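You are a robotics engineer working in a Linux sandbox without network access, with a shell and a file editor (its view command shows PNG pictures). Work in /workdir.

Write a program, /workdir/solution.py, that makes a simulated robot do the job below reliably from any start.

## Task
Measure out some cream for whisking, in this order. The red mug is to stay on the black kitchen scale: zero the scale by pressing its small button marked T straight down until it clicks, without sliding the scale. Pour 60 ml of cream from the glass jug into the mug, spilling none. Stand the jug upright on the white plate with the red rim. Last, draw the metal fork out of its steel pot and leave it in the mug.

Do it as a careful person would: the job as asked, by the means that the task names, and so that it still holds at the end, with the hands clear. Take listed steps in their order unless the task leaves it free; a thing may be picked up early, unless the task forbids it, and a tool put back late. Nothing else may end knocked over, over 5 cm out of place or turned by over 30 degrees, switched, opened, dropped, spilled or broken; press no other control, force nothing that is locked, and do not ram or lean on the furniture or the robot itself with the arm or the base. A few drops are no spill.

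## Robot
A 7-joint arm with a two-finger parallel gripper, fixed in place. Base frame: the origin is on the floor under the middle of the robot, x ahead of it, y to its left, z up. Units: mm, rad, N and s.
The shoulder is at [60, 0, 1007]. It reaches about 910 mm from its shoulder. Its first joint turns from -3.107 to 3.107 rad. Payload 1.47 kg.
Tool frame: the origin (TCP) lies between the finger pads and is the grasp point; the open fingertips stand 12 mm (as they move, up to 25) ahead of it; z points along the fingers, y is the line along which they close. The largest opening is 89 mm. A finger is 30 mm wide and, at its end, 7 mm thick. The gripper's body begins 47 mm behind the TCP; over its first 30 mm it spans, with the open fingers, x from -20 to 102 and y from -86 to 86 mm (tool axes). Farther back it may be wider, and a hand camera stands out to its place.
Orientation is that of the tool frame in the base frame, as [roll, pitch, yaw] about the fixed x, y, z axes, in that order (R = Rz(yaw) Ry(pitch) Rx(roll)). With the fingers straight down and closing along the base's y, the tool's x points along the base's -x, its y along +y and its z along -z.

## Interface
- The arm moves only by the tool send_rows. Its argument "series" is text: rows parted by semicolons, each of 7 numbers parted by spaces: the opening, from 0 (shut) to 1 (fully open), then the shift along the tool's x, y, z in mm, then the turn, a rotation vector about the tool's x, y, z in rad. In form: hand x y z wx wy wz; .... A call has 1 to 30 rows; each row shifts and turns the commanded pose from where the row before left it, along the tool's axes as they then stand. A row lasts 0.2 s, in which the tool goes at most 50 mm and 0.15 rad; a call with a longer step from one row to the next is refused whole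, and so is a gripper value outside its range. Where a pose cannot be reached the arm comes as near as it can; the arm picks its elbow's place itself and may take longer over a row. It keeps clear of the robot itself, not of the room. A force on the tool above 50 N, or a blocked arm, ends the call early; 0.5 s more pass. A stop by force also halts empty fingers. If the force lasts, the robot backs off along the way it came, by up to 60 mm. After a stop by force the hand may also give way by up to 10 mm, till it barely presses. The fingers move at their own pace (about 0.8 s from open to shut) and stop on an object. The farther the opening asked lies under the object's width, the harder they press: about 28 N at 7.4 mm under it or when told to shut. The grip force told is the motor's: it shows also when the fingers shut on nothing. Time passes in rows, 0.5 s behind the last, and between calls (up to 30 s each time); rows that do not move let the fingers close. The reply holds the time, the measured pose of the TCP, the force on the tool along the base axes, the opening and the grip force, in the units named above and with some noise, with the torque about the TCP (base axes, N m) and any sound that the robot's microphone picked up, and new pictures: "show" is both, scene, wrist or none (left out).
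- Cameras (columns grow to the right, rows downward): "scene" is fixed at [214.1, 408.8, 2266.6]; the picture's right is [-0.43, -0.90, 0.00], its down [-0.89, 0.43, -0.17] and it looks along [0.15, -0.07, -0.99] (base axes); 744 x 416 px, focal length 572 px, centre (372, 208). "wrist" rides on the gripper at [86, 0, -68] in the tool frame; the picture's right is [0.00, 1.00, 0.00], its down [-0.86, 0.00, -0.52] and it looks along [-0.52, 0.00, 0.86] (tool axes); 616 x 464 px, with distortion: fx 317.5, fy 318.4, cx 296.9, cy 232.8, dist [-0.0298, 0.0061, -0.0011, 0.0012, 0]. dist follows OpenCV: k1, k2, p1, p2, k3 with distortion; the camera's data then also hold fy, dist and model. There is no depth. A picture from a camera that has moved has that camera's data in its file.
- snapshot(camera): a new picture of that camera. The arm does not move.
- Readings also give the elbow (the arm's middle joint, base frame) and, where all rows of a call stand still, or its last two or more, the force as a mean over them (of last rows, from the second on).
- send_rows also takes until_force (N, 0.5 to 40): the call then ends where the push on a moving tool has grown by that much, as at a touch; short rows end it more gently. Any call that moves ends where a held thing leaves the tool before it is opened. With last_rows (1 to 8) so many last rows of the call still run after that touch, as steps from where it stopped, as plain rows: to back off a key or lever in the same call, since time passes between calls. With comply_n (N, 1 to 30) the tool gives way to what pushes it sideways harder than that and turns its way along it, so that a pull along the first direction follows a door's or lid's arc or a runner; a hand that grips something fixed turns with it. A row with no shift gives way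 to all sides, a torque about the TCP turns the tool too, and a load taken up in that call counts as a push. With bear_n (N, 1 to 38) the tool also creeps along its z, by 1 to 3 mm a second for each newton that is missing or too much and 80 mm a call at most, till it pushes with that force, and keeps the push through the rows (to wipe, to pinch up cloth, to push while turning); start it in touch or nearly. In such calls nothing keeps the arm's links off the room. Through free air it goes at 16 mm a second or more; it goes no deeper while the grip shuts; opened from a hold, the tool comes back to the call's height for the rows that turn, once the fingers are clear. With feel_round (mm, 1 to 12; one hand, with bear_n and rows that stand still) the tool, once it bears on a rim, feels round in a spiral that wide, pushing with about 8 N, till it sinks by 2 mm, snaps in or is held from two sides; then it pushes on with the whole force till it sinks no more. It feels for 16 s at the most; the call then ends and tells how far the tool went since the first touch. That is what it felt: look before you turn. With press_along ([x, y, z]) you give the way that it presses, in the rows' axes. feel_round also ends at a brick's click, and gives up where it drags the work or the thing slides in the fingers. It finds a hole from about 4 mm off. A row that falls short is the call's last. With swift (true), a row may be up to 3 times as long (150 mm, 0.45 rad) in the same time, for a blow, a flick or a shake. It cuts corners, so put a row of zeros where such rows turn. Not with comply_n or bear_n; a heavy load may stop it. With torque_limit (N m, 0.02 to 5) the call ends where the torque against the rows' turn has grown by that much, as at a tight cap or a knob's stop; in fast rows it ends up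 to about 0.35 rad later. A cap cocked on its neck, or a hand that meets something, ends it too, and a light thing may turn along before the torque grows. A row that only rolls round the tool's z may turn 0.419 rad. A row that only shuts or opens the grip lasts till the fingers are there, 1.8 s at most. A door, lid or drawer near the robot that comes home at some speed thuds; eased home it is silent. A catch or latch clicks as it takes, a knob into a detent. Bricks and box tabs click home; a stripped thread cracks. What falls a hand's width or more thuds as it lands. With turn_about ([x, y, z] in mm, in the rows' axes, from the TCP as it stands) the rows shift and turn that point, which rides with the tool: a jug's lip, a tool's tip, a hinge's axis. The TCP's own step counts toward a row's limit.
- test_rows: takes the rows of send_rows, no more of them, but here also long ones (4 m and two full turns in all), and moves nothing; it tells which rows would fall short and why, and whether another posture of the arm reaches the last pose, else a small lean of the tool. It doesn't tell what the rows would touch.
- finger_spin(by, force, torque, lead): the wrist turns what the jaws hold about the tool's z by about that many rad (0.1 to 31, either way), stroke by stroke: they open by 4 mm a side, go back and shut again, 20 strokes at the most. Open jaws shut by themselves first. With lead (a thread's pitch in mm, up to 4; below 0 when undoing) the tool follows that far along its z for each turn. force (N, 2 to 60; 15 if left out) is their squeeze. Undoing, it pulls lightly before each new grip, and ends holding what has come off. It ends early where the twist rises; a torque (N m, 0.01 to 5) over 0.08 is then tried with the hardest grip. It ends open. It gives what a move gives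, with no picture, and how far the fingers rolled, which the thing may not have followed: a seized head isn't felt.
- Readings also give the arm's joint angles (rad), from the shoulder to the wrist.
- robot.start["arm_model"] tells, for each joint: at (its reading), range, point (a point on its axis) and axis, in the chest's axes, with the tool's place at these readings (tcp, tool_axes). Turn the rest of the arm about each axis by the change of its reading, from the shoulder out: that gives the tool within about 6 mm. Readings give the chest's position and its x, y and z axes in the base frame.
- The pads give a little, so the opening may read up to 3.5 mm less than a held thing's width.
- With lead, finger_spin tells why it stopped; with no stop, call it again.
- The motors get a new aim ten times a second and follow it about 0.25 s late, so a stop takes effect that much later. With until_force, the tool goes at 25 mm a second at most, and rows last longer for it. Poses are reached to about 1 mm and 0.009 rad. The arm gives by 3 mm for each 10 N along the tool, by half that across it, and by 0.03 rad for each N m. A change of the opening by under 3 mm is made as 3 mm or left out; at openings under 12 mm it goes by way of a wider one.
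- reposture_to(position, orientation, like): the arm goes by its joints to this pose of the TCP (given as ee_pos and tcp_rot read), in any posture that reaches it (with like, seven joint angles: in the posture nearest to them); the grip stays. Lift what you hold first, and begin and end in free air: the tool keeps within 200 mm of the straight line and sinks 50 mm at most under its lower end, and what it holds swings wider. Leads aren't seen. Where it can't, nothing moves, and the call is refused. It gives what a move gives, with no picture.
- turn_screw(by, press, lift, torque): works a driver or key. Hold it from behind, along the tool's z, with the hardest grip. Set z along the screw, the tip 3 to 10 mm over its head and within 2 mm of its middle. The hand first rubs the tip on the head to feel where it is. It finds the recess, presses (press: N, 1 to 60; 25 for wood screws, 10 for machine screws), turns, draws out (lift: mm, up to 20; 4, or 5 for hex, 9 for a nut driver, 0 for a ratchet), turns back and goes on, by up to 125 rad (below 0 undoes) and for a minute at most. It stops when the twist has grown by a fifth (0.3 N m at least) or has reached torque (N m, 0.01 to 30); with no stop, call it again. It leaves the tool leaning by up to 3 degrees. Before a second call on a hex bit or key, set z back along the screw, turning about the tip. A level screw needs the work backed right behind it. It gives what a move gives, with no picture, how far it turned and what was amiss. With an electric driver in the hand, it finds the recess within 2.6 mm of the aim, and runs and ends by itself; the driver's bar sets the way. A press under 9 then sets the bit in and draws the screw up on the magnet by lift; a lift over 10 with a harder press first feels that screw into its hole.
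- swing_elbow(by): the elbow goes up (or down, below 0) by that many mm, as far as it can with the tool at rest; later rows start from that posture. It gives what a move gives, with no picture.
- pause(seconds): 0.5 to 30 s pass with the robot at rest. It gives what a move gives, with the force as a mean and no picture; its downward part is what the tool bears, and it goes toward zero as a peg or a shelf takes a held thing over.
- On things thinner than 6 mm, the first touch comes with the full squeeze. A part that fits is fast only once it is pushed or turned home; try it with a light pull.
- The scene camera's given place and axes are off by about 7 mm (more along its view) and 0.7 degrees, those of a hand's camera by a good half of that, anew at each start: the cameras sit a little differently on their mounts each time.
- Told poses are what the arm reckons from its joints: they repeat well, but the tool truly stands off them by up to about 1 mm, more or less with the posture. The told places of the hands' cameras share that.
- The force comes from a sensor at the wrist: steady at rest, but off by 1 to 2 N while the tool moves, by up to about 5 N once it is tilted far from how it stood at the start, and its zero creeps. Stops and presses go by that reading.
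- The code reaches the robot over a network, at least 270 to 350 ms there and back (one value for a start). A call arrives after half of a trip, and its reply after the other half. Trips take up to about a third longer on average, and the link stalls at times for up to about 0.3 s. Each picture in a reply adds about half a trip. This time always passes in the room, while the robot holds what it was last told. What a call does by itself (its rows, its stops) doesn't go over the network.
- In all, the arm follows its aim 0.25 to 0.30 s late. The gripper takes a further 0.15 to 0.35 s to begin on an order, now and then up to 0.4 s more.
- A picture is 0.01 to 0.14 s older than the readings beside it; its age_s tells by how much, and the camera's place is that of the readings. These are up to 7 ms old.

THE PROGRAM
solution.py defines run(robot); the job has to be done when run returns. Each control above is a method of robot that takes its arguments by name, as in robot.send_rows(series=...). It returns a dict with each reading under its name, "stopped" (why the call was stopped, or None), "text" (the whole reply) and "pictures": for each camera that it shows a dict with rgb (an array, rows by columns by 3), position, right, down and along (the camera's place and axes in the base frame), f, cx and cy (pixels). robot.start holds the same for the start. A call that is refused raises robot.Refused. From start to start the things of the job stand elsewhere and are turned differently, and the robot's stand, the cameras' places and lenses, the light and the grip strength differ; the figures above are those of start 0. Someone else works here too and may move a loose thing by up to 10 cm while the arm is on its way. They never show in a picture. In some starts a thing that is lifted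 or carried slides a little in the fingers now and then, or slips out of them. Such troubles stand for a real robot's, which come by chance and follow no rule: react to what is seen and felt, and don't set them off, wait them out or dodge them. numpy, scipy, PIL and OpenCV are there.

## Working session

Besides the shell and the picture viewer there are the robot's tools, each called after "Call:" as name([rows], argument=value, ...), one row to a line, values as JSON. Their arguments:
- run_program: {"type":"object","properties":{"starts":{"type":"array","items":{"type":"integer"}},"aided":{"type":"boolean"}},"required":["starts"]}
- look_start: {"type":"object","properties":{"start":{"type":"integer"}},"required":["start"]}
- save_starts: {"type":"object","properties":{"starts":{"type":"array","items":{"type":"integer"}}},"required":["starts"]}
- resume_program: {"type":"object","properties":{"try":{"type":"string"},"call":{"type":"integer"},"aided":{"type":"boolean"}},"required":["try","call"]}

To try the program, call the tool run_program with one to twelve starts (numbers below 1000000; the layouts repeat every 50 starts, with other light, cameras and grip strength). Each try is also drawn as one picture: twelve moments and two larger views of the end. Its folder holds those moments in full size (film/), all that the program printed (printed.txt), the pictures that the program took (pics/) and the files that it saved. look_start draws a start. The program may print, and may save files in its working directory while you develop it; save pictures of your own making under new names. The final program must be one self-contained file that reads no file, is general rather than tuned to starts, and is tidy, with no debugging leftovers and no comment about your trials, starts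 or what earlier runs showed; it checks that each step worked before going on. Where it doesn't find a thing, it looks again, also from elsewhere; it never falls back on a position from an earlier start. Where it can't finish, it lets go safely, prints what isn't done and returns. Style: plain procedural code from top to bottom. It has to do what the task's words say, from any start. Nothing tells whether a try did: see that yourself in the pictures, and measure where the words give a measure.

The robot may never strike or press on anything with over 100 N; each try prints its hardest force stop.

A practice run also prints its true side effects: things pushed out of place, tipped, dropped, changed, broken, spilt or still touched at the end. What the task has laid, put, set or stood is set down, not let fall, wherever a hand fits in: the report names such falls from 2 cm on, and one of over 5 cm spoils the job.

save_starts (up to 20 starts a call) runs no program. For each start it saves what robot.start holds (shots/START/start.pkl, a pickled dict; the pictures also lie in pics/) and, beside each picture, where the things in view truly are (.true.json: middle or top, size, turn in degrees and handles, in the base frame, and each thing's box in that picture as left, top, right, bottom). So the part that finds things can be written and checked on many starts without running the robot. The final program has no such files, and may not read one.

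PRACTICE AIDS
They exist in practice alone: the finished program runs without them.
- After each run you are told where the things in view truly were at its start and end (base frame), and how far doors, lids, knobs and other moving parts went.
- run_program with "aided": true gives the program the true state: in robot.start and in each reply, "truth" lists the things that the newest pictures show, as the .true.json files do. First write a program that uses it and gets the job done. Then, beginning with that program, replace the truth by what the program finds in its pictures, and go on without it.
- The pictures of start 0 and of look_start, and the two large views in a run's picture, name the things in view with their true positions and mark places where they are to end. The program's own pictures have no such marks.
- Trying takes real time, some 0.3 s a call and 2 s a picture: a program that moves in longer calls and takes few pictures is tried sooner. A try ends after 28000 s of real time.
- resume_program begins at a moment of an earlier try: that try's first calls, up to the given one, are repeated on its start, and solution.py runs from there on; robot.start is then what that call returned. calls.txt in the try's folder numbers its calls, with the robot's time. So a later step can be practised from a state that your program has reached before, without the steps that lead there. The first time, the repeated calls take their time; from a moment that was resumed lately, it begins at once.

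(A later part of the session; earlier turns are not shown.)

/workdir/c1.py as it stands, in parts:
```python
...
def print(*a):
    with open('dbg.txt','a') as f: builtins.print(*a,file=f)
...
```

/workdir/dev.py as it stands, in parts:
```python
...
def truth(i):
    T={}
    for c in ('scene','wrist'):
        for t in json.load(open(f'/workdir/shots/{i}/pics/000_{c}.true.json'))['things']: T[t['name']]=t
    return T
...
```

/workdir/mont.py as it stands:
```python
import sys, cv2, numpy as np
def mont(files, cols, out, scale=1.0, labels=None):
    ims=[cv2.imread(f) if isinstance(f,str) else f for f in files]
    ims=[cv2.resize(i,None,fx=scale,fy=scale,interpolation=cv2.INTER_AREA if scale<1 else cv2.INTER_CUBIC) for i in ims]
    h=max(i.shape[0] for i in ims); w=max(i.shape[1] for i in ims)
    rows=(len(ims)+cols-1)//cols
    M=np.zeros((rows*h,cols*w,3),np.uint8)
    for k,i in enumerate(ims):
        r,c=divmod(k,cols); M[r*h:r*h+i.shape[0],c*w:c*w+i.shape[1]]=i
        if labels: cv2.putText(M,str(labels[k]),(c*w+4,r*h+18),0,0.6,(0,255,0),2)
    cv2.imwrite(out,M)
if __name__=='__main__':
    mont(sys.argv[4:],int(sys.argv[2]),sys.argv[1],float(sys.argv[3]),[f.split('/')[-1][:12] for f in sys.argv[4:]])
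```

```bash
cd /workdir && ls; ls runs | tail -30; echo; tail -40 runs/019_start13/dbg.txt; echo; tail -25 runs/019_start4/dbg.txt; cat h.py t8.py pics.py rd.sh dev.py
```

```text
c1.py
cal1.py
chk.py
core.py
d1.py
dbg.py
dev.py
e1.py
e2.py
e3.py
e4.py
e5.py
e6.py
f1.py
f2.py
g1.py
h.py
j1.py
j2.py
j3.py
k1.py
m1.py
mk.sh
mont.py
o1.py
o2.py
o3.py
pics
pics.py
rd.sh
runs
shots
sol.py
sol_v1.py
solution.py
start0
t1.py
t2.py
t3.py
t4.py
t5.py
t6.py
t7.py
t8.py
t9.py
tab.py
tmp
vis.py
vis2.py
xlib.py
013_start54
013_start55
013_start63
013_start65
013_start66
013_start74
013_start75
014_start1
014_start2
015_start3
015_start4
015_start5
015_start6
015_start7
015_start8
016_start7
017_start4
018_start7
019_start10
019_start11
019_start12
019_start13
019_start14
019_start15
019_start16
019_start17
019_start18
019_start4
019_start8
019_start9

  File "solution.py", line 821, in find_fork
    pic = look_from(robot, beside((pot, scale[1]), shift), away)
  File "solution.py", line 284, in look_from
    move(robot, [viewpoint(eye, heading, ahead)], OPEN)
    ~~~~^^^^^^^^^^^^^^^^^^^^^^^^^^^^^^^^^^^^^^^^^^^^^^^
  File "solution.py", line 243, in move
    require(steer(robot, way, opening, **options), "the hand was stopped on its way")
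            ~~~~~^^^^^^^^^^^^^^^^^^^^^^^^^^^^^^^^
  File "solution.py", line 235, in steer
    now.update(robot.send_rows(series=series, **options))
               ~~~~~~~~~~~~~~~^^^^^^^^^^^^^^^^^^^^^^^^^^
  File "solution.py", line 983, in call
    if r.get('time_s',0)>400: raise _Cut()
                              ^^^^^^^^^^^^
<run_path>._Cut
 [0.73, 0.7, 0.64, 0.66] cpu2.4
draw_fork t398 p116 -> !! _Cut Traceback (most recent call last):
  File "solution.py", line 960, in w
    r=fn(*a,**k); out=_s(r); return r
  File "solution.py", line 843, in draw_fork
    pot, heading = find_fork(robot, scale)
                   ~~~~~~~~~^^^^^^^^^^^^^^
  File "solution.py", line 960, in w
    r=fn(*a,**k); out=_s(r); return r
  File "solution.py", line 821, in find_fork
    pic = look_from(robot, beside((pot, scale[1]), shift), away)
  File "solution.py", line 284, in look_from
    move(robot, [viewpoint(eye, heading, ahead)], OPEN)
    ~~~~^^^^^^^^^^^^^^^^^^^^^^^^^^^^^^^^^^^^^^^^^^^^^^^
  File "solution.py", line 243, in move
    require(steer(robot, way, opening, **options), "the hand was stopped on its way")
            ~~~~~^^^^^^^^^^^^^^^^^^^^^^^^^^^^^^^^
  File "solution.py", line 235, in steer
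    now.update(robot.send_rows(series=series, **options))
               ~~~~~~~~~~~~~~~^^^^^^^^^^^^^^^^^^^^^^^^^^
  File "solution.py", line 983, in call
    if r.get('time_s',0)>400: raise _Cut()
                              ^^^^^^^^^^^^
<run_path>._Cut
  cpu2.4

pour_cream t167 p50 -> 59  cpu12.5
 track_jug t167 p51 -> True slip [0.5, -1.7, -0.2, 3.6] [0.66] 
 carry_to t178 p51 -> None  
 track_jug t178 p52 -> True slip [0.4, -1.6, -0.0, 3.9] [0.53] 
 find_plate t178 p52 -> [602.3, 165.8, 869.4] [0.33] 
  # call 122 [582.9, 177.4, 1014.2] [2.3, -0.8, -2.3]  stopped in row 18: the force on the tool changed by as much as was ask
  track_jug t183 p53 -> True slip [0.5, -1.5, -0.2, 3.9] [0.56] 
  # call 125 [537.1, 196.0, 978.7] [4.3, -1.0, -2.1]  stopped in row 3: the force on the tool changed by as much as was aske
 set_jug_down t192 p53 -> None  
  fit_handle t193 p54 -> (-0.389,0.596)  
 face_handle t193 p54 -> ([603.1, 166.5, 877.4],-0.389) [0.45] 
 find_plate t193 p55 -> [601.0, 166.1, 869.4] [0.42] 
stand_jug_on_plate t193 p55 -> None  cpu1.1
 spot_scale t202 p56 -> ([431.6, 374.3, 868.8],5.484) [0.45, 0.78] 
 find_mug t204 p57 -> [445.0, 387.0, 869.3] [0.84] 
survey_scale t204 p57 -> (([432.1, 373.8, 869.3],5.488),[445.0, 387.0, 869.3],pic) [0.79] cpu0.7
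read_display t204 p58 -> 59 [0.76] 
  fit_fork t214 p60 -> (-1.754,0.729)  
 find_fork t214 p60 -> ([551.6, 621.9, 869.3],-1.754) [0.82, 0.78] cpu1.4
 fit_fork t217 p61 -> (-1.754,0.738)  
draw_fork t229 p61 -> -1.754 [0.78] cpu1.5
 find_mug t232 p62 -> [446.1, 388.2, 869.3] [0.75] 
 # call 152 [430.7, 302.5, 1084.1] [-0.9, -0.6, 0.0]  stopped in row 19: the held thing left the tool; the commanded pose is
put_fork_in_mug t250 p62 -> None  
read_display t256 p64 -> 112 [0.75] 
import importlib,sys,glob,pickle,time,json,os
import numpy as np,cv2
from scipy.spatial.transform import Rotation
import dev
from mont import mont
from sol import *
import sol
mounts=pickle.load(open('tmp/mounts.pkl','rb'))
RUNS=sorted(glob.glob('runs/013_*'))+['runs/012_start28']
def runinfo(d):
    L=dev.runlog(d); T={t['name']:t for t in L[0]['truth']}; o,K=dev.kframe(T); o=-K@np.round(K.T@-o,-1); o[2]=870
    return L,T,(o,np.radians(T['kitchen scale']['yaw']))
def getpic(l,d):
    pic=camera(dev.loadpic(l['file']),mounts[d][:3]); pic['tool']=np.array(l['ee_pos']),Rotation.from_euler('xyz',l['tcp_rot']).as_matrix(); return pic
last={}
_search=sol.search
def spy(*a,**k):
    r=_search(*a,**k); last.setdefault('m',[]).append(round(float(r[1]),2)); return r
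sol.search=spy
def marks():
    return last.pop('m',[])
from h import *
import re
def runpic(d,n):
    F=sorted(glob.glob(d+'/pics/*_wrist.png')); p=dev.loadpic(F[n]); w=camera(dev.loadpic(F[0]))
    s=dev.load(int(d.split('start')[1])); P=np.array(s['ee_pos']); R=Rotation.from_euler('xyz',s['tcp_rot']).as_matrix()
    at=(w['at']-P)@R; ax=R.T@w['axes']
    pic=camera(p); A=Rotation.from_matrix(pic['axes']@ax.T).as_matrix(); pic['tool']=p['position']-A@at,A; return pic
if __name__=='__main__':
  d='runs/015_start8'
  raw=runpic(d,2); sol.look=lambda r:raw; now.update(gripper_width=88.8,camera_shift=np.zeros(3)); calibrate_camera(None); sh=now['camera_shift']; print(sh,marks())
  for n in (19,20,52,66,67,200,201,203,204,205):
    pic=runpic(d,n); pic['at']=pic['at']+pic['axes']@sh; now.update(slip=np.zeros(4),gripper_width=11); t0=time.time()
    print(n,track_jug(pic),(now['slip']/[1,1,1,DEG]).round(1),marks(),round(time.time()-t0,1),find_mug(pic,np.array([373.6, 388.6, 868.8])),marks())
import sys,glob
from mont import mont
# usage: pics.py run out cols scale n1 n2 ... (p-numbers from dbg.txt)
d=sys.argv[1]; F=sorted(glob.glob(d+'/pics/*_wrist.png'))
ns=[int(x) for x in sys.argv[4:]]
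mont([F[n] for n in ns],int(sys.argv[2]),'tmp/m.png',float(sys.argv[3]),ns); print(len(F))
#!/bin/bash
for d in "$@"; do echo -n "$d: "; grep "read_display\|dose\|track_jug.*True" $d/dbg.txt | awk '{if($1=="read_display") printf "%s ",$5; else if ($1=="dose") printf "<%s %s %s> ",$2,$3,$5; else printf "{%s%s%s%s} ",$7,$8,$9,$10}'; echo; done
import json,pickle,numpy as np,cv2,os
def load(i): return pickle.load(open(f'/workdir/shots/{i}/start.pkl','rb'))
def truth(i):
    T={}
    for c in ('scene','wrist'):
        for t in json.load(open(f'/workdir/shots/{i}/pics/000_{c}.true.json'))['things']: T[t['name']]=t
    return T
def kframe(T):
    s=T['kitchen scale']; a=np.radians(s['yaw'])
    R=np.array([[np.cos(a),-np.sin(a),0],[np.sin(a),np.cos(a),0],[0,0,1]])
    return np.array([s['centre'][0],s['centre'][1],0.]),R
def project(pic,P):
    P=np.asarray(P,float)-pic['position']
    z=P@np.array(pic['along']); z=np.where(z>1,z,1e-3)
    x=P@np.array(pic['right'])/z; y=P@np.array(pic['down'])/z
    if pic.get('dist') is not None:
        k1,k2,p1,p2,k3=pic['dist']; x=np.clip(x,-3,3);y=np.clip(y,-3,3); r2=x*x+y*y; g=1+r2*(k1+r2*(k2+r2*k3))
        x,y=x*g+2*p1*x*y+p2*(r2+2*x*x),y*g+p1*(r2+2*y*y)+2*p2*x*y
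    return np.stack([pic['f']*x+pic['cx'],pic.get('fy',pic['f'])*y+pic['cy']],-1)
def rect(pic,o,eu,ev,ur,vr,step):
    u=np.arange(ur[0],ur[1],step); v=np.arange(vr[1],vr[0],-step)
    P=o+u[None,:,None]*eu+v[:,None,None]*ev
    q=project(pic,P).astype(np.float32)
    return cv2.remap(np.ascontiguousarray(pic['rgb'][...,::-1]),q[...,0],q[...,1],cv2.INTER_CUBIC)
def loadpic(path):
    p=json.load(open(path[:-4]+'.json'))
    for k in ('position','right','down','along'): p[k]=np.array(p[k])
    p['rgb']=cv2.imread(path)[...,::-1].copy(); return p
import glob
def runlog(d):
    L=json.load(open(d+'/log.json')); F=sorted(glob.glob(d+'/pics/*_wrist.png'))[1:]
    assert len(L)==len(F),(d,len(L),len(F))
    for l,f in zip(L,F): l['file']=f
    return L
```

```bash
cd /workdir && ls runs/019_start13 runs/019_start13/film; sed -n '140,175p' runs/019_start13/calls.txt | cut -c1-260; echo; sed -n '/^14[0-9] /,$p' runs/019_start13/calls_dbg.txt | cut -c1-260 | head -40
```

```text
runs/019_start13:
calls.txt
calls_dbg.txt
dbg.txt
film
film.png
pics
printed.txt
solution.py

runs/019_start13/film:
00_0s.png
01_26s.png
02_47s.png
03_72s.png
04_95s.png
05_115s.png
06_145s.png
07_174s.png
08_222s.png
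09_279s.png
10_327s.png
11_401s.png
140 199.6 s snapshot
141 202.1 s send_rows
142 202.4 s snapshot
143 203.2 s snapshot
144 204.6 s send_rows
145 205.9 s reposture_to
146 206.2 s snapshot
147 210.4 s send_rows
148 210.7 s snapshot
149 213.6 s send_rows
150 213.9 s snapshot
151 215.4 s send_rows
152 217.3 s send_rows
153 219.6 s send_rows
154 221.7 s send_rows
155 224.0 s send_rows
156 225.6 s send_rows
157 227.6 s reposture_to
158 229.8 s send_rows
159 230.1 s snapshot
160 232.2 s send_rows
161 232.5 s snapshot
162 233.3 s snapshot
163 234.7 s send_rows
164 236.1 s reposture_to
165 236.4 s snapshot
166 239.7 s send_rows
167 240.0 s snapshot
168 241.3 s send_rows
169 241.6 s snapshot
170 243.7 s send_rows
171 245.5 s reposture_to
172 245.8 s snapshot
173 249.4 s send_rows
174 249.7 s snapshot
175 251.8 s send_rows

141 send_rows 202.1 [342.2, 284.0, 1129.2] [0.0, 0.2, -0.2] [-0.01, -0.01, 0.01] 88.4 0.1 [ 0.8 -0.7  0.   2.4  0.   0.9 -0. ] [-40.9, -98.1, 1269.0] None None
144 send_rows 204.6 [342.2, 284.3, 1150.4] [0.1, 0.1, -0.2] [0.0, 0.0, 0.02] 88.4 0.1 [ 0.8 -0.7  0.   2.3  0.   1.  -0. ] [-39.1, -96.1, 1271.1] None None
145 reposture_to 205.9 [378.5, 379.1, 1240.4] [0.0, 0.3, -0.3] [0.0, -0.01, -0.01] 88.4 0.0 [ 0.9 -0.5 -0.   2.1 -0.2  0.7  0.2] [11.0, -72.0, 1292.0] None None
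147 send_rows 210.4 [470.7, 543.6, 1122.1] [-0.1, 0.1, -0.3] [0.01, -0.02, 0.01] 88.4 0.1 [ 0.9  0.3  0.   1.4 -0.1  0.9  0.2] [141.0, 112.2, 1270.1] None None
149 send_rows 213.6 [502.1, 508.4, 1097.1] [0.0, 0.2, 0.1] [-0.02, 0.01, 0.01] 43.6 0.0 [ 0.6  0.4  0.2  1.3  0.2  1.  -0.7] [181.1, 101.8, 1259.0] None None
151 send_rows 215.4 [504.5, 521.8, 1076.0] [0.2, 0.2, -0.3] [-0.01, 0.03, 0.03] 43.6 0.1 [ 0.7  0.4  0.2  1.3  0.2  1.  -0.7] [187.0, 110.2, 1252.1] None None
152 send_rows 217.3 [507.3, 533.6, 1049.3] [0.2, 0.2, 0.0] [-0.03, 0.02, 0.02] 43.6 0.0 [ 0.7  0.5  0.2  1.3  0.2  0.9 -0.7] [193.9, 118.1, 1245.0] None None
153 send_rows 219.6 [507.4, 533.4, 1049.7] [0.3, 0.1, 0.0] [-0.03, 0.05, 0.04] 24.0 27.6 [ 0.7  0.5  0.2  1.3  0.2  0.9 -0.7] [193.9, 118.1, 1245.0] None None
154 send_rows 221.7 [501.8, 510.2, 1114.2] [0.4, 0.1, -0.3] [0.01, 0.04, 0.04] 0.0 21.3 [ 0.6  0.3  0.2  1.4  0.3  1.  -0.7] [176.0, 93.0, 1265.1] None stopped in row 7: the held thing left the tool; the commanded pose is now the measured one
155 send_rows 224.0 [501.9, 510.0, 1114.5] [0.3, 0.1, 0.0] [0.0, 0.04, 0.04] 40.0 0.1 [ 0.6  0.3  0.2  1.4  0.3  1.  -0.7] [176.0, 93.0, 1265.1] None None
156 send_rows 225.6 [497.5, 482.8, 1156.4] [0.2, 0.2, -0.4] [0.01, 0.02, 0.02] 40.0 0.0 [ 0.6  0.3  0.2  1.3  0.3  1.1 -0.7] [164.1, 79.0, 1274.0] None None
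157 reposture_to 227.6 [362.2, 306.5, 1265.0] [0.1, 0.2, -0.4] [0.01, -0.01, 0.0] 40.0 0.1 [ 0.8 -0.5  0.   2.   0.   1.1 -0. ] [-17.0, -72.0, 1284.9] None None
158 send_rows 229.8 [363.0, 306.8, 1265.0] [0.1, 0.2, -0.2] [0.0, 0.0, 0.01] 88.8 0.1 [ 0.8 -0.5  0.   1.9  0.   1.1 -0. ] [-15.8, -70.9, 1285.9] None None
160 send_rows 232.2 [341.1, 284.4, 1127.6] [0.2, 0.1, -0.2] [0.01, 0.02, 0.02] 88.8 0.1 [ 0.7 -0.7  0.   2.4  0.   0.9 -0. ] [-46.2, -96.1, 1267.9] None None
163 send_rows 234.7 [341.3, 284.8, 1149.9] [0.0, 0.0, -0.2] [0.01, 0.0, 0.01] 88.8 0.0 [ 0.7 -0.7  0.   2.3  0.   1.  -0. ] [-44.0, -93.0, 1270.0] None None
164 reposture_to 236.1 [378.2, 379.5, 1240.8] [-0.1, 0.2, 0.0] [0.0, 0.0, 0.0] 88.8 0.1 [ 0.9 -0.5 -0.   2.1 -0.2  0.7  0.2] [11.1, -71.7, 1292.2] None None
166 send_rows 239.7 [469.8, 542.8, 1121.4] [-0.1, -0.2, 0.7] [0.02, 0.01, 0.02] 88.8 0.1 [ 0.9  0.3  0.   1.4 -0.1  0.9  0.2] [140.9, 110.8, 1271.0] None None
168 send_rows 241.3 [433.0, 544.9, 1117.0] [0.3, -0.3, 0.3] [0.0, 0.04, 0.04] 88.8 0.0 [ 1.   0.2  0.   1.5 -0.2  0.9  0.3] [124.9, 100.1, 1280.0] None None
170 send_rows 243.7 [432.4, 546.6, 1148.7] [0.0, 0.1, -0.2] [0.0, 0.0, 0.01] 88.8 0.0 [ 1.   0.3  0.   1.4 -0.1  1.   0.3] [127.1, 104.0, 1278.0] None None
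171 reposture_to 245.5 [279.1, 449.9, 1240.2] [0.1, 0.1, -0.1] [0.0, 0.02, 0.02] 88.8 0.2 [ 0.7 -0.5  0.4  2.1 -0.1  0.7  0.4] [-25.0, -43.1, 1289.1] None None
173 send_rows 249.4 [471.3, 543.7, 1115.1] [0.3, 0.1, -0.7] [0.02, 0.0, 0.02] 88.8 0.1 [ 0.6  0.3  0.4  1.4 -0.3  0.9  0.3] [164.0, 100.0, 1267.0] None None
175 send_rows 251.8 [432.0, 545.8, 1121.7] [0.0, 0.1, -0.1] [0.0, 0.0, 0.0] 88.8 0.0 [ 0.7  0.3  0.4  1.5 -0.3  0.9  0.4] [141.8, 89.9, 1279.0] None None
177 send_rows 254.2 [431.3, 545.4, 1149.9] [0.0, 0.2, -0.2] [0.0, -0.01, 0.01] 88.8 0.2 [ 0.7  0.3  0.4  1.4 -0.3  1.   0.3] [143.0, 92.1, 1278.0] None None
178 reposture_to 256.1 [462.8, 266.0, 1241.0] [0.1, 0.2, 0.2] [-0.01, 0.02, 0.01] 88.8 0.1 [ 0.6 -0.5 -0.1  2.1  0.3  0.7 -0.4] [-19.1, -56.1, 1289.0] None None
180 send_rows 260.1 [470.2, 542.7, 1116.7] [0.1, 0.3, -0.4] [-0.01, -0.01, 0.0] 88.8 0.1 [ 0.7  0.3  0.3  1.4 -0.2  0.9  0.3] [158.1, 102.1, 1268.9] None None
182 send_rows 262.5 [432.5, 545.7, 1119.8] [0.1, 0.3, -0.3] [-0.01, 0.01, 0.0] 88.8 0.1 [ 0.7  0.2  0.3  1.5 -0.3  0.9  0.3] [139.0, 92.0, 1279.0] None None
184 send_rows 265.5 [432.6, 546.4, 1119.7] [0.2, 0.5, 0.2] [-0.05, 0.03, 0.01] 88.8 0.0 [ 0.7  0.2  0.3  1.5 -0.3  0.9  0.3] [140.0, 92.0, 1279.2] None None
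185 send_rows 267.1 [413.5, 528.0, 1162.2] [-0.1, 0.3, -0.4] [-0.01, -0.02, -0.01] 88.8 0.1 [ 0.7  0.2  0.3  1.5 -0.2  1.   0.3] [122.0, 77.0, 1288.2] None None
186 reposture_to 268.9 [361.9, 305.7, 1264.9] [-0.1, 0.2, -0.2] [-0.01, -0.02, -0.01] 88.8 0.1 [ 0.8 -0.5  0.   2.   0.   1.1 -0. ] [-17.0, -73.1, 1284.9] None None
188 send_rows 271.6 [342.0, 285.8, 1130.7] [-0.1, 0.2, -0.4] [-0.01, -0.02, 0.0] 88.8 0.0 [ 0.8 -0.7  0.   2.4  0.   0.9 -0. ] [-43.1, -95.2, 1269.0] None None
191 send_rows 273.8 [341.9, 285.4, 1149.0] [0.0, 0.2, -0.4] [0.0, -0.02, 0.0] 88.8 0.1 [ 0.8 -0.7  0.   2.3  0.   1.  -0. ] [-42.1, -93.0, 1271.2] None None
192 reposture_to 275.2 [378.2, 380.3, 1240.6] [-0.1, 0.1, -0.3] [0.02, -0.03, 0.01] 88.8 0.0 [ 0.9 -0.5 -0.   2.1 -0.2  0.7  0.2] [10.9, -71.1, 1292.1] None None
194 send_rows 278.5 [469.5, 543.1, 1121.4] [-0.2, 0.0, 0.4] [0.0, -0.01, 0.0] 88.8 0.1 [ 0.9  0.3  0.   1.4 -0.1  0.9  0.2] [139.8, 111.1, 1271.0] None None
196 send_rows 280.3 [431.6, 546.5, 1116.0] [0.1, 0.2, -0.2] [-0.01, -0.01, 0.0] 88.8 0.0 [ 1.   0.2  0.   1.5 -0.1  0.9  0.3] [124.9, 100.0, 1279.9] None None
198 send_rows 282.7 [433.1, 546.5, 1149.2] [0.0, 0.1, -0.2] [0.0, -0.01, 0.0] 88.8 0.1 [ 1.   0.3  0.   1.4 -0.1  1.   0.3] [127.1, 104.1, 1278.1] None None
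199 reposture_to 284.6 [279.1, 449.6, 1239.5] [0.1, 0.0, -0.6] [0.04, -0.01, 0.01] 88.8 0.1 [ 0.7 -0.5  0.4  2.1 -0.1  0.7  0.4] [-25.1, -43.1, 1289.0] None None
201 send_rows 289.3 [470.5, 543.1, 1119.1] [0.0, 0.1, -0.4] [0.01, -0.02, 0.0] 88.8 0.0 [ 0.6  0.3  0.4  1.4 -0.3  0.9  0.3] [162.9, 100.0, 1267.9] None None
203 send_rows 292.5 [505.9, 508.3, 1097.2] [0.1, 0.2, -0.1] [-0.02, 0.01, 0.01] 43.6 0.1 [ 0.3  0.4  0.6  1.3  0.   1.  -0.6] [207.1, 82.9, 1251.7] None None
205 send_rows 294.6 [505.9, 508.3, 1097.4] [0.0, 0.3, -0.3] [-0.02, 0.0, 0.01] 43.6 0.0 [ 0.3  0.4  0.6  1.3  0.   1.  -0.6] [207.1, 82.9, 1251.7] None None
206 send_rows 296.2 [502.4, 485.2, 1140.9] [0.2, 0.2, -0.3] [-0.01, 0.02, 0.01] 43.6 0.0 [ 0.3  0.4  0.6  1.3  0.1  1.1 -0.6] [196.7, 73.1, 1261.0] None None
```

```bash
cd /workdir && python -c "
import dev
for i in (0,4,13):
    T=dev.truth(i)
    for n,t in T.items():
        if 'fork' in n or 'pot' in n: print(i,t)
"; for d in 014_start1 015_start4 017_start4; do echo == $d; grep -n -i "fork\|left the" runs/$d/dbg.txt | cut -c1-200 | head -20; cat runs/$d/printed.txt | cut -c1-200| head; done
```

```text
0 {'name': 'fork', 'centre': [516.0, 578.0, 964.0], 'size': [195.0, 24.0, 6.0], 'yaw': -101.0, 'tilt': 118, 'foot_top_z': [877.0, 1052.0], 'box': [603, 265, 620, 291]}
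4 {'name': 'fork', 'centre': [551.0, 613.0, 964.0], 'size': [195.0, 24.0, 6.0], 'yaw': -101.0, 'tilt': 118, 'foot_top_z': [877.0, 1052.0], 'box': [433, 424, 443, 446]}
13 {'name': 'fork', 'centre': [516.0, 578.0, 964.0], 'size': [195.0, 24.0, 6.0], 'yaw': -101.0, 'tilt': 118, 'foot_top_z': [877.0, 1052.0]}
== 014_start1
160:  fit_fork t321 p92 -> (-1.737,0.741)  
161: find_fork t321 p92 -> ([552.1, 552.0, 869.4],-1.737) [0.82, 0.79] cpu2.2
162: fit_fork t325 p93 -> (-1.737,0.729)  
164:draw_fork t335 p93 -> -1.737 [0.79] cpu2.3
167:put_fork_in_mug t349 p93 -> None  
173:  fit_fork t372 p100 -> (2.313,0.207)  
174:  fit_fork t374 p101 -> (2.557,0.159)  
175:  fit_fork t384 p103 -> (2.321,0.206)  
176:  fit_fork t387 p104 -> (2.557,0.200)  
177:  fit_fork t397 p106 -> (2.347,0.233)  
178:  fit_fork t399 p107 -> (2.557,0.175)  
179: find_fork t399 p107 -> !! Trouble the fork is not to be seen in its pot [0.83, 0.83, 0.78, 0.81, 0.83, 0.77, 0.83, 0.84, 0.79] cpu6.5
180:draw_fork t399 p107 -> !! Trouble the fork is not to be seen in its pot  cpu6.5
185:  fit_fork t419 p112 -> (2.321,0.236)  
186:  fit_fork t421 p113 -> (-0.637,0.168)  
187:  fit_fork t431 p115 -> (2.304,0.187)  
188:  fit_fork t433 p116 -> (2.557,0.159)  
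189:  fit_fork t443 p118 -> (2.330,0.208)  
190:  fit_fork t445 p119 -> (-0.628,0.173)  
191: find_fork t445 p119 -> !! Trouble the fork is not to be seen in its pot [0.83, 0.8, 0.72, 0.82, 0.81, 0.74, 0.83, 0.82, 0.72] cpu6.6
Poured 60 g of cream.
While trying to stand the jug on the plate: the plate is not to be seen past the jug.
While trying to put the fork in the mug: the scale does not bear the fork.
While trying to put the fork in the mug: the fork is not to be seen in its pot.
While trying to put the fork in the mug: the fork is not to be seen in its pot.
While trying to put the fork in the mug: a pose is out of reach.
While trying to put the fork in the mug: the fork is not to be seen in its pot.
While trying to put the fork in the mug: the fork is not to be seen in its pot.
Not done: put the fork in the mug.
== 015_start4
465:  fit_fork t612 p246 -> (-1.754,0.763)  
466: find_fork t612 p246 -> ([551.5, 621.7, 869.0],-1.754) [0.8, 0.79] cpu1.3
467: fit_fork t616 p247 -> (-1.754,0.701)  
469:draw_fork t627 p247 -> !! Trouble a pose is out of reach [0.75] cpu1.4
475:  fit_fork t647 p252 -> (2.304,0.216)  
476:  fit_fork t649 p253 -> (2.539,0.211)  
477:  fit_fork t658 p255 -> (2.313,0.267)  
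478:  fit_fork t660 p256 -> (2.539,0.176)  
479:  fit_fork t669 p258 -> (2.286,0.237)  
480:  fit_fork t672 p259 -> (2.531,0.190)  
481: find_fork t672 p259 -> !! Trouble the fork is not to be seen in its pot [0.82, 0.85, 0.77, 0.82, 0.85, 0.79, 0.82, 0.86, 0.78] cpu3.8
482:draw_fork t672 p259 -> !! Trouble the fork is not to be seen in its pot  cpu3.8
487:  fit_fork t689 p264 -> (2.295,0.268)  
488:  fit_fork t690 p265 -> (-0.637,0.140)  
489:  fit_fork t700 p267 -> (2.313,0.217)  
490:  fit_fork t703 p268 -> (2.539,0.187)  
491:  fit_fork t712 p270 -> (2.278,0.197)  
492:  fit_fork t714 p271 -> (2.548,0.139)  
493: find_fork t714 p271 -> !! Trouble the fork is not to be seen in its pot [0.83, 0.85, 0.77, 0.82, 0.85, 0.77, 0.82, 0.84, 0.76] cpu3.8
494:draw_fork t714 p271 -> !! Trouble the fork is not to be seen in its pot  cpu3.8
While trying to pour the cream: the display jumps.
Poured 61 g of cream.
While trying to put the fork in the mug: a pose is out of reach.
While trying to put the fork in the mug: the fork is not to be seen in its pot.
While trying to put the fork in the mug: the fork is not to be seen in its pot.
While trying to put the fork in the mug: the fork is not to be seen in its pot.
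While trying to put the fork in the mug: the fork is not to be seen in its pot.
While trying to put the fork in the mug: the fork is not to be seen in its pot.
Not done: put the fork in the mug.
== 017_start4
```

```bash
cd /workdir && grep -c . runs/019_start*/dbg.txt; for d in runs/019_start*; do echo $d $(grep "^put_fork\|^draw_fork" $d/dbg.txt | cut -c1-40 | tr '\n' ' '); awk '$1>140' $d/calls_dbg.txt | awk '{print}' | sed -E 's/\[[^]]*\]/_/g' | awk '$7>0.5 && $8>15 {printf "%s/%s ",$7,$8}'; echo; done; cat mont.py
```

```text
runs/019_start10/dbg.txt:119
runs/019_start11/dbg.txt:110
runs/019_start12/dbg.txt:112
runs/019_start13/dbg.txt:217
runs/019_start14/dbg.txt:120
runs/019_start15/dbg.txt:117
runs/019_start16/dbg.txt:123
runs/019_start17/dbg.txt:125
runs/019_start18/dbg.txt:120
runs/019_start4/dbg.txt:114
runs/019_start8/dbg.txt:120
runs/019_start9/dbg.txt:112
runs/019_start10 draw_fork t226 p63 -> -1.745 [0.73] cpu1 put_fork_in_mug t246 p64 -> None
23.9/25.2 23.9/24.2 23.9/24.8 23.9/24.9 23.9/24.6 23.9/24.8 23.9/24.7 
runs/019_start11 draw_fork t214 p59 -> -1.745 [0.79] cpu1 put_fork_in_mug t234 p60 -> None
24.0/27.6 24.0/28.5 24.0/27.4 24.0/28.4 24.0/28.3 24.0/28.1 24.0/28.7 
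runs/019_start12 draw_fork t217 p60 -> -1.728 [0.72] cpu1 put_fork_in_mug t237 p61 -> None
24.0/28.2 24.0/27.4 24.0/28.4 24.0/28.3 24.0/28.0 24.0/27.9 24.0/28.0 
runs/019_start13 draw_fork t222 p64 -> !! Trouble the han draw_fork t262 p76 -> !! Trouble the for draw_fork t292 p85 -> !! Trouble the for draw_fork t333 p97 -> !! Trouble the for draw_fork t375 p109 -> !! Trouble the fo draw_fork t398 p116 -> !! _Cut Traceback
24.0/27.6 
runs/019_start14 draw_fork t224 p64 -> -1.745 [0.75] cpu1 put_fork_in_mug t244 p65 -> None
23.9/26.6 23.9/27.1 23.9/27.0 23.9/27.4 23.9/26.8 23.9/26.8 23.9/27.1 
runs/019_start15 draw_fork t218 p63 -> -2.522 [0.76] cpu1 put_fork_in_mug t238 p64 -> None
24.0/27.8 24.0/28.1 24.0/28.5 24.0/27.8 24.0/27.9 24.0/27.6 24.0/27.3 
runs/019_start16 draw_fork t228 p66 -> -1.754 [0.7] cpu1. put_fork_in_mug t247 p67 -> None
24.1/22.7 24.1/22.8 24.1/22.9 24.1/22.9 24.1/22.9 24.1/23.1 24.1/23.0 
runs/019_start17 draw_fork t235 p67 -> -1.737 [0.67] cpu1 put_fork_in_mug t254 p68 -> None
24.0/27.8 24.0/27.7 24.0/27.5 24.0/27.7 24.0/27.8 24.0/28.0 24.0/28.1 
runs/019_start18 draw_fork t219 p64 -> -1.737 [0.66] cpu1 put_fork_in_mug t238 p65 -> None
24.0/27.9 24.0/27.6 24.0/28.3 24.0/28.1 24.0/27.8 24.0/27.6 24.0/27.9 
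runs/019_start4 draw_fork t229 p61 -> -1.754 [0.78] cpu1 put_fork_in_mug t250 p62 -> None
23.9/23.2 23.9/23.5 23.9/23.0 23.9/22.7 
runs/019_start8 draw_fork t221 p64 -> -1.745 [0.74] cpu2 put_fork_in_mug t240 p65 -> None
24.0/27.6 24.0/27.4 24.0/27.4 24.0/28.0 24.0/28.0 24.0/28.2 24.0/28.2 
runs/019_start9 draw_fork t219 p60 -> -1.737 [0.71] cpu1 put_fork_in_mug t239 p61 -> None
24.1/26.5 24.1/26.2 24.1/25.8 24.1/25.3 24.1/26.2 24.1/25.9 24.1/26.1 
import sys, cv2, numpy as np
def mont(files, cols, out, scale=1.0, labels=None):
    ims=[cv2.imread(f) if isinstance(f,str) else f for f in files]
    ims=[cv2.resize(i,None,fx=scale,fy=scale,interpolation=cv2.INTER_AREA if scale<1 else cv2.INTER_CUBIC) for i in ims]
    h=max(i.shape[0] for i in ims); w=max(i.shape[1] for i in ims)
    rows=(len(ims)+cols-1)//cols
    M=np.zeros((rows*h,cols*w,3),np.uint8)
    for k,i in enumerate(ims):
        r,c=divmod(k,cols); M[r*h:r*h+i.shape[0],c*w:c*w+i.shape[1]]=i
        if labels: cv2.putText(M,str(labels[k]),(c*w+4,r*h+18),0,0.6,(0,255,0),2)
    cv2.imwrite(out,M)
if __name__=='__main__':
    mont(sys.argv[4:],int(sys.argv[2]),sys.argv[1],float(sys.argv[3]),[f.split('/')[-1][:12] for f in sys.argv[4:]])
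```

```bash
cd /workdir && sed -n 158,172p runs/014_start1/dbg.txt | cut -c1-220; awk '$3>322 && $3<356' runs/014_start1/calls_dbg.txt | cut -c1-240; echo; sed -n 464,474p runs/015_start4/dbg.txt | cut -c1-220;  awk '$3>614 && $3<636' runs/015_start4/calls_dbg.txt | cut -c1-240; echo; awk '$3>216' runs/019_start4/calls_dbg.txt | cut -c1-240
```

```text
survey_scale t312 p89 -> (([433.3, 303.6, 869.4],5.500),[445.9, 317.1, 869.4],pic) [0.8, 0.83] cpu1.3
read_display t312 p90 -> 60 [0.78] 
  fit_fork t321 p92 -> (-1.737,0.741)  
 find_fork t321 p92 -> ([552.1, 552.0, 869.4],-1.737) [0.82, 0.79] cpu2.2
 fit_fork t325 p93 -> (-1.737,0.729)  
 # SHORT 220 time_s: 335.4 | ee_pos: [536.6, 470.5, 1220.0] | tcp_rot: [3.138, -0.49, 1.409] | force: [-0.4, 0.5, -0.8] | wrist_torque: [-0.05, -0.06, -0.03] | gripper_width: 24.1 | gripper_force: 21.4 | joint angles: [0
draw_fork t335 p93 -> -1.737 [0.79] cpu2.3
 # call 223 [431.2, 228.9, 1078.3] [-0.2, 0.5, -0.3]  stopped in row 7: the force on the tool changed by as much as was aske
 # call 224 [431.3, 229.0, 1078.4] [-0.4, 0.4, -0.6] click 
put_fork_in_mug t349 p93 -> None  
read_display t354 p95 -> 0 [0.79] 
let_go_safely t359 p95 -> None  
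 spot_scale t360 p96 -> ([433.7, 303.7, 867.2],5.500) [0.46, 0.79] cpu0.8
survey_scale t363 p97 -> (([433.1, 304.0, 869.3],5.499),[445.9, 317.4, 869.3],pic) [0.78, 0.84] cpu1.1
read_display t363 p98 -> 0 [0.78] 
215 send_rows 324.7 [537.8, 473.3, 1096.8] [-0.2, 0.7, -1.0] [-0.02, -0.05, -0.02] 44.0 0.1 [ 0.3  0.4  0.6  1.3  0.1  1.1 -0.7] None None
217 send_rows 326.6 [541.1, 485.2, 1074.0] [-0.1, 0.7, -0.7] [-0.04, -0.04, -0.01] 44.0 0.0 [ 0.3  0.5  0.6  1.3  0.1  1.  -0.7] None None
218 send_rows 328.6 [542.9, 498.2, 1048.7] [-0.1, 0.5, -1.0] [0.0, -0.04, -0.01] 44.0 0.0 [ 0.3  0.5  0.5  1.3  0.   1.  -0.7] None None
219 send_rows 330.9 [542.9, 498.2, 1049.1] [0.0, 0.3, -0.7] [-0.01, -0.03, 0.0] 24.1 21.1 [ 0.3  0.5  0.5  1.3  0.   1.  -0.7] None None
220 send_rows 335.4 [536.6, 470.5, 1220.0] [-0.4, 0.5, -0.8] [-0.05, -0.06, -0.03] 24.1 21.4 [ 0.6  0.8  0.5  0.3 -0.1  1.7 -0.6] None None
221 send_rows 340.0 [421.5, 171.2, 1172.2] [-0.4, 0.5, -1.3] [-0.03, -0.07, -0.03] 24.1 20.9 [-0.2 -0.4  0.2  2.   0.6  1.5 -1.4] None None
222 send_rows 342.6 [430.3, 223.6, 1087.2] [-0.6, -0.1, -1.5] [-0.14, -0.05, -0.04] 24.1 20.7 [-0.1 -0.4  0.3  2.2  0.7  1.2 -1.4] None None
223 send_rows 344.8 [431.2, 228.9, 1078.3] [-0.2, 0.5, -0.3] [0.01, -0.06, -0.03] 24.1 20.7 [-0.1 -0.4  0.3  2.2  0.7  1.2 -1.4] None stopped in row 7: the force on the tool changed by as much as was asked; the commanded pose now lies on th
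224 send_rows 347.1 [431.3, 229.0, 1078.4] [-0.4, 0.4, -0.6] [0.0, -0.05, -0.03] 45.1 0.0 [-0.1 -0.4  0.3  2.2  0.7  1.2 -1.4] click None
225 send_rows 349.2 [424.2, 187.0, 1146.6] [-0.1, 0.5, -0.9] [0.01, -0.02, -0.01] 45.1 0.1 [-0.1 -0.4  0.2  2.1  0.6  1.4 -1.4] None None
226 reposture_to 351.6 [313.1, 240.6, 1167.5] [-0.2, 0.4, -0.8] [-0.01, -0.07, -0.02] 45.1 0.1 [ 0.6 -0.8  0.1  2.3  0.2  1.1 -0.2] None None
227 send_rows 354.1 [313.3, 240.6, 1167.6] [-0.1, 0.2, -0.7] [0.02, -0.06, -0.01] 88.8 0.0 [ 0.6 -0.8  0.1  2.3  0.2  1.1 -0.2] None None

read_display t603 p244 -> 61 [0.76] 
  fit_fork t612 p246 -> (-1.754,0.763)  
 find_fork t612 p246 -> ([551.5, 621.7, 869.0],-1.754) [0.8, 0.79] cpu1.3
 fit_fork t616 p247 -> (-1.754,0.701)  
 # SHORT 526 time_s: 626.9 | ee_pos: [529.5, 506.4, 1197.2] | tcp_rot: [-3.135, -0.487, 1.379] | force: [-0.9, -0.2, -0.6] | wrist_torque: [0.02, -0.08, -0.06] | gripper_width: 23.9 | gripper_force: 22.9 | joint angles: 
draw_fork t627 p247 -> !! Trouble a pose is out of reach [0.75] cpu1.4
 # SHORT 528 time_s: 630.4 | ee_pos: [528.6, 501.1, 1204.8] | tcp_rot: [-3.138, -0.49, 1.381] | force: [-0.9, -0.5, -0.5] | wrist_torque: [0.08, -0.08, -0.06] | gripper_width: 40.0 | gripper_force: 0.1 | joint angles: [0
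let_go_safely t630 p247 -> None  
 spot_scale t635 p248 -> ([432.1, 374.6, 870.0],5.486) [0.45, 0.78] 
survey_scale t638 p249 -> (([431.5, 373.7, 869.2],5.486),[445.0, 386.9, 869.2],pic) [0.78, 0.84] cpu0.7
read_display t638 p250 -> 97 [0.77] 
521 send_rows 615.5 [536.9, 542.9, 1095.8] [-1.0, -0.5, 0.0] [0.06, -0.1, -0.06] 43.7 0.2 [ 0.6  0.6  0.3  1.   0.1  1.1 -0.6] None None
523 send_rows 617.5 [539.6, 555.7, 1074.0] [-1.2, -0.7, 0.3] [0.06, -0.12, -0.07] 43.7 0.1 [ 0.6  0.7  0.3  1.   0.1  1.1 -0.6] None None
524 send_rows 620.3 [542.3, 567.4, 1049.7] [-0.9, -0.3, 0.0] [0.03, -0.07, -0.05] 43.7 0.0 [ 0.7  0.7  0.3  1.   0.1  1.1 -0.6] None None
525 send_rows 622.6 [542.2, 567.5, 1049.6] [-0.8, -0.4, 0.2] [0.04, -0.08, -0.06] 23.9 22.2 [ 0.7  0.7  0.3  1.   0.1  1.1 -0.6] None None
526 send_rows 626.9 [529.5, 506.4, 1197.2] [-0.9, -0.2, -0.6] [0.02, -0.08, -0.06] 23.9 22.9 [ 0.7  0.8  0.2  0.4  0.1  1.6 -0.6] None None
527 send_rows 629.0 [529.5, 506.5, 1197.1] [-0.8, -0.5, -0.1] [0.07, -0.08, -0.04] 40.0 0.1 [ 0.7  0.8  0.2  0.4  0.1  1.6 -0.6] None None
528 send_rows 630.4 [528.6, 501.1, 1204.8] [-0.9, -0.5, -0.5] [0.08, -0.08, -0.06] 40.0 0.1 [ 0.6  0.7  0.3  0.4  0.1  1.6 -0.6] None None
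529 reposture_to 633.1 [397.6, 339.1, 1262.9] [0.4, -1.1, -0.2] [0.13, 0.08, 0.09] 40.0 0.1 [ 0.7 -0.4  0.1  1.8  0.1  1.  -0. ] None None
530 send_rows 635.4 [397.5, 339.6, 1262.8] [0.3, -1.0, -0.2] [0.12, 0.08, 0.09] 88.7 0.0 [ 0.7 -0.4  0.1  1.8  0.1  1.  -0. ] None None

143 send_rows 217.2 [537.2, 544.6, 1095.4] [-1.0, -0.7, 0.0] [0.08, -0.1, -0.06] 44.0 0.1 [ 0.6  0.6  0.3  1.   0.1  1.1 -0.6] [225.1, 135.9, 1213.9] None None
145 send_rows 219.2 [539.1, 555.1, 1074.2] [-0.9, -0.5, 0.1] [0.05, -0.11, -0.03] 44.3 0.0 [ 0.6  0.7  0.3  1.   0.1  1.1 -0.6] [228.0, 142.0, 1207.0] None None
146 send_rows 222.0 [542.2, 567.7, 1050.1] [-0.8, -0.6, 0.0] [0.06, -0.08, -0.03] 44.3 0.1 [ 0.7  0.7  0.2  1.   0.1  1.1 -0.6] [234.1, 152.0, 1194.9] None None
147 send_rows 224.4 [542.7, 567.8, 1049.6] [-0.9, -0.6, 0.0] [0.04, -0.06, -0.02] 23.9 23.2 [ 0.7  0.7  0.2  1.   0.1  1.1 -0.6] [234.9, 152.1, 1194.0] None None
148 send_rows 228.7 [525.6, 481.3, 1192.5] [-1.1, -0.8, -0.6] [0.04, -0.05, -0.08] 23.9 23.5 [ 0.4  0.3  0.4  1.4  0.5  0.9 -0.9] [166.9, 61.1, 1278.1] None None
149 send_rows 231.8 [426.0, 285.5, 1207.8] [-1.0, -0.5, -0.8] [0.04, -0.09, -0.05] 23.9 23.0 [ 0.2 -0.3  0.2  1.8  0.5  1.3 -1. ] [19.2, 2.9, 1302.0] None None
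151 send_rows 234.1 [426.2, 287.3, 1170.3] [-1.1, -0.4, -0.4] [0.02, -0.09, -0.06] 23.9 22.7 [ 0.2 -0.3  0.2  1.9  0.6  1.2 -1.1] [15.0, 2.1, 1300.9] None None
152 send_rows 239.1 [430.7, 302.5, 1084.1] [-0.9, -0.6, 0.0] [0.06, -0.07, -0.04] 0.0 16.9 [ 0.2 -0.3  0.3  2.2  0.6  1.  -1.2] [19.9, 4.1, 1302.2] None stopped in row 19: the held thing left the tool; the commanded pose is now the measured
153 send_rows 242.1 [430.8, 309.8, 1067.3] [-1.0, -0.5, 0.0] [0.04, -0.09, -0.06] 0.0 16.4 [ 0.2 -0.3  0.3  2.2  0.6  0.9 -1.2] [25.2, 5.1, 1303.0] None None
154 send_rows 245.4 [433.4, 316.3, 1050.6] [-1.1, -0.1, 1.5] [0.04, -0.09, -0.04] 0.0 16.8 [ 0.3 -0.2  0.3  2.2  0.6  0.9 -1.2] [35.0, 7.9, 1303.1] None None
155 send_rows 247.7 [433.1, 316.2, 1050.8] [-1.1, -0.2, 1.2] [0.06, -0.11, -0.02] 45.3 0.1 [ 0.3 -0.2  0.3  2.2  0.6  0.9 -1.2] [34.1, 8.0, 1303.1] None None
156 send_rows 249.8 [426.4, 273.4, 1117.3] [-0.7, -0.6, 0.0] [0.06, -0.06, -0.03] 45.3 0.0 [ 0.2 -0.4  0.2  2.1  0.6  1.1 -1.2] [6.0, -1.9, 1300.1] None None
157 send_rows 250.9 [426.3, 273.8, 1149.3] [-1.1, -0.8, -0.4] [0.11, -0.13, -0.06] 45.3 0.0 [ 0.2 -0.3  0.2  2.   0.6  1.2 -1.1] [8.0, -2.0, 1300.1] None None
158 reposture_to 253.6 [311.2, 311.0, 1166.5] [0.1, -1.0, -0.4] [0.11, 0.02, 0.08] 45.3 0.0 [ 0.9 -0.7  0.   2.3 -0.1  1.   0.2] [-27.2, -104.0, 1272.1] None None
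159 send_rows 255.9 [311.5, 311.0, 1166.6] [0.2, -1.1, -0.2] [0.13, 0.04, 0.1] 88.3 0.0 [ 0.9 -0.7  0.   2.2 -0.1  1.   0.2] [-27.2, -104.0, 1272.1] None None
```

```bash
cd /workdir && python - <<'E'
import glob
from mont import mont
a=sorted(glob.glob('runs/014_start1/pics/*_wrist.png')); b=sorted(glob.glob('runs/015_start4/pics/*_wrist.png'))
mont([a[94],a[95],a[99],b[248],b[249],b[251]],3,'tmp/m.png',0.9,[94,95,99,248,249,251])
E
```

```text
(no output)
```

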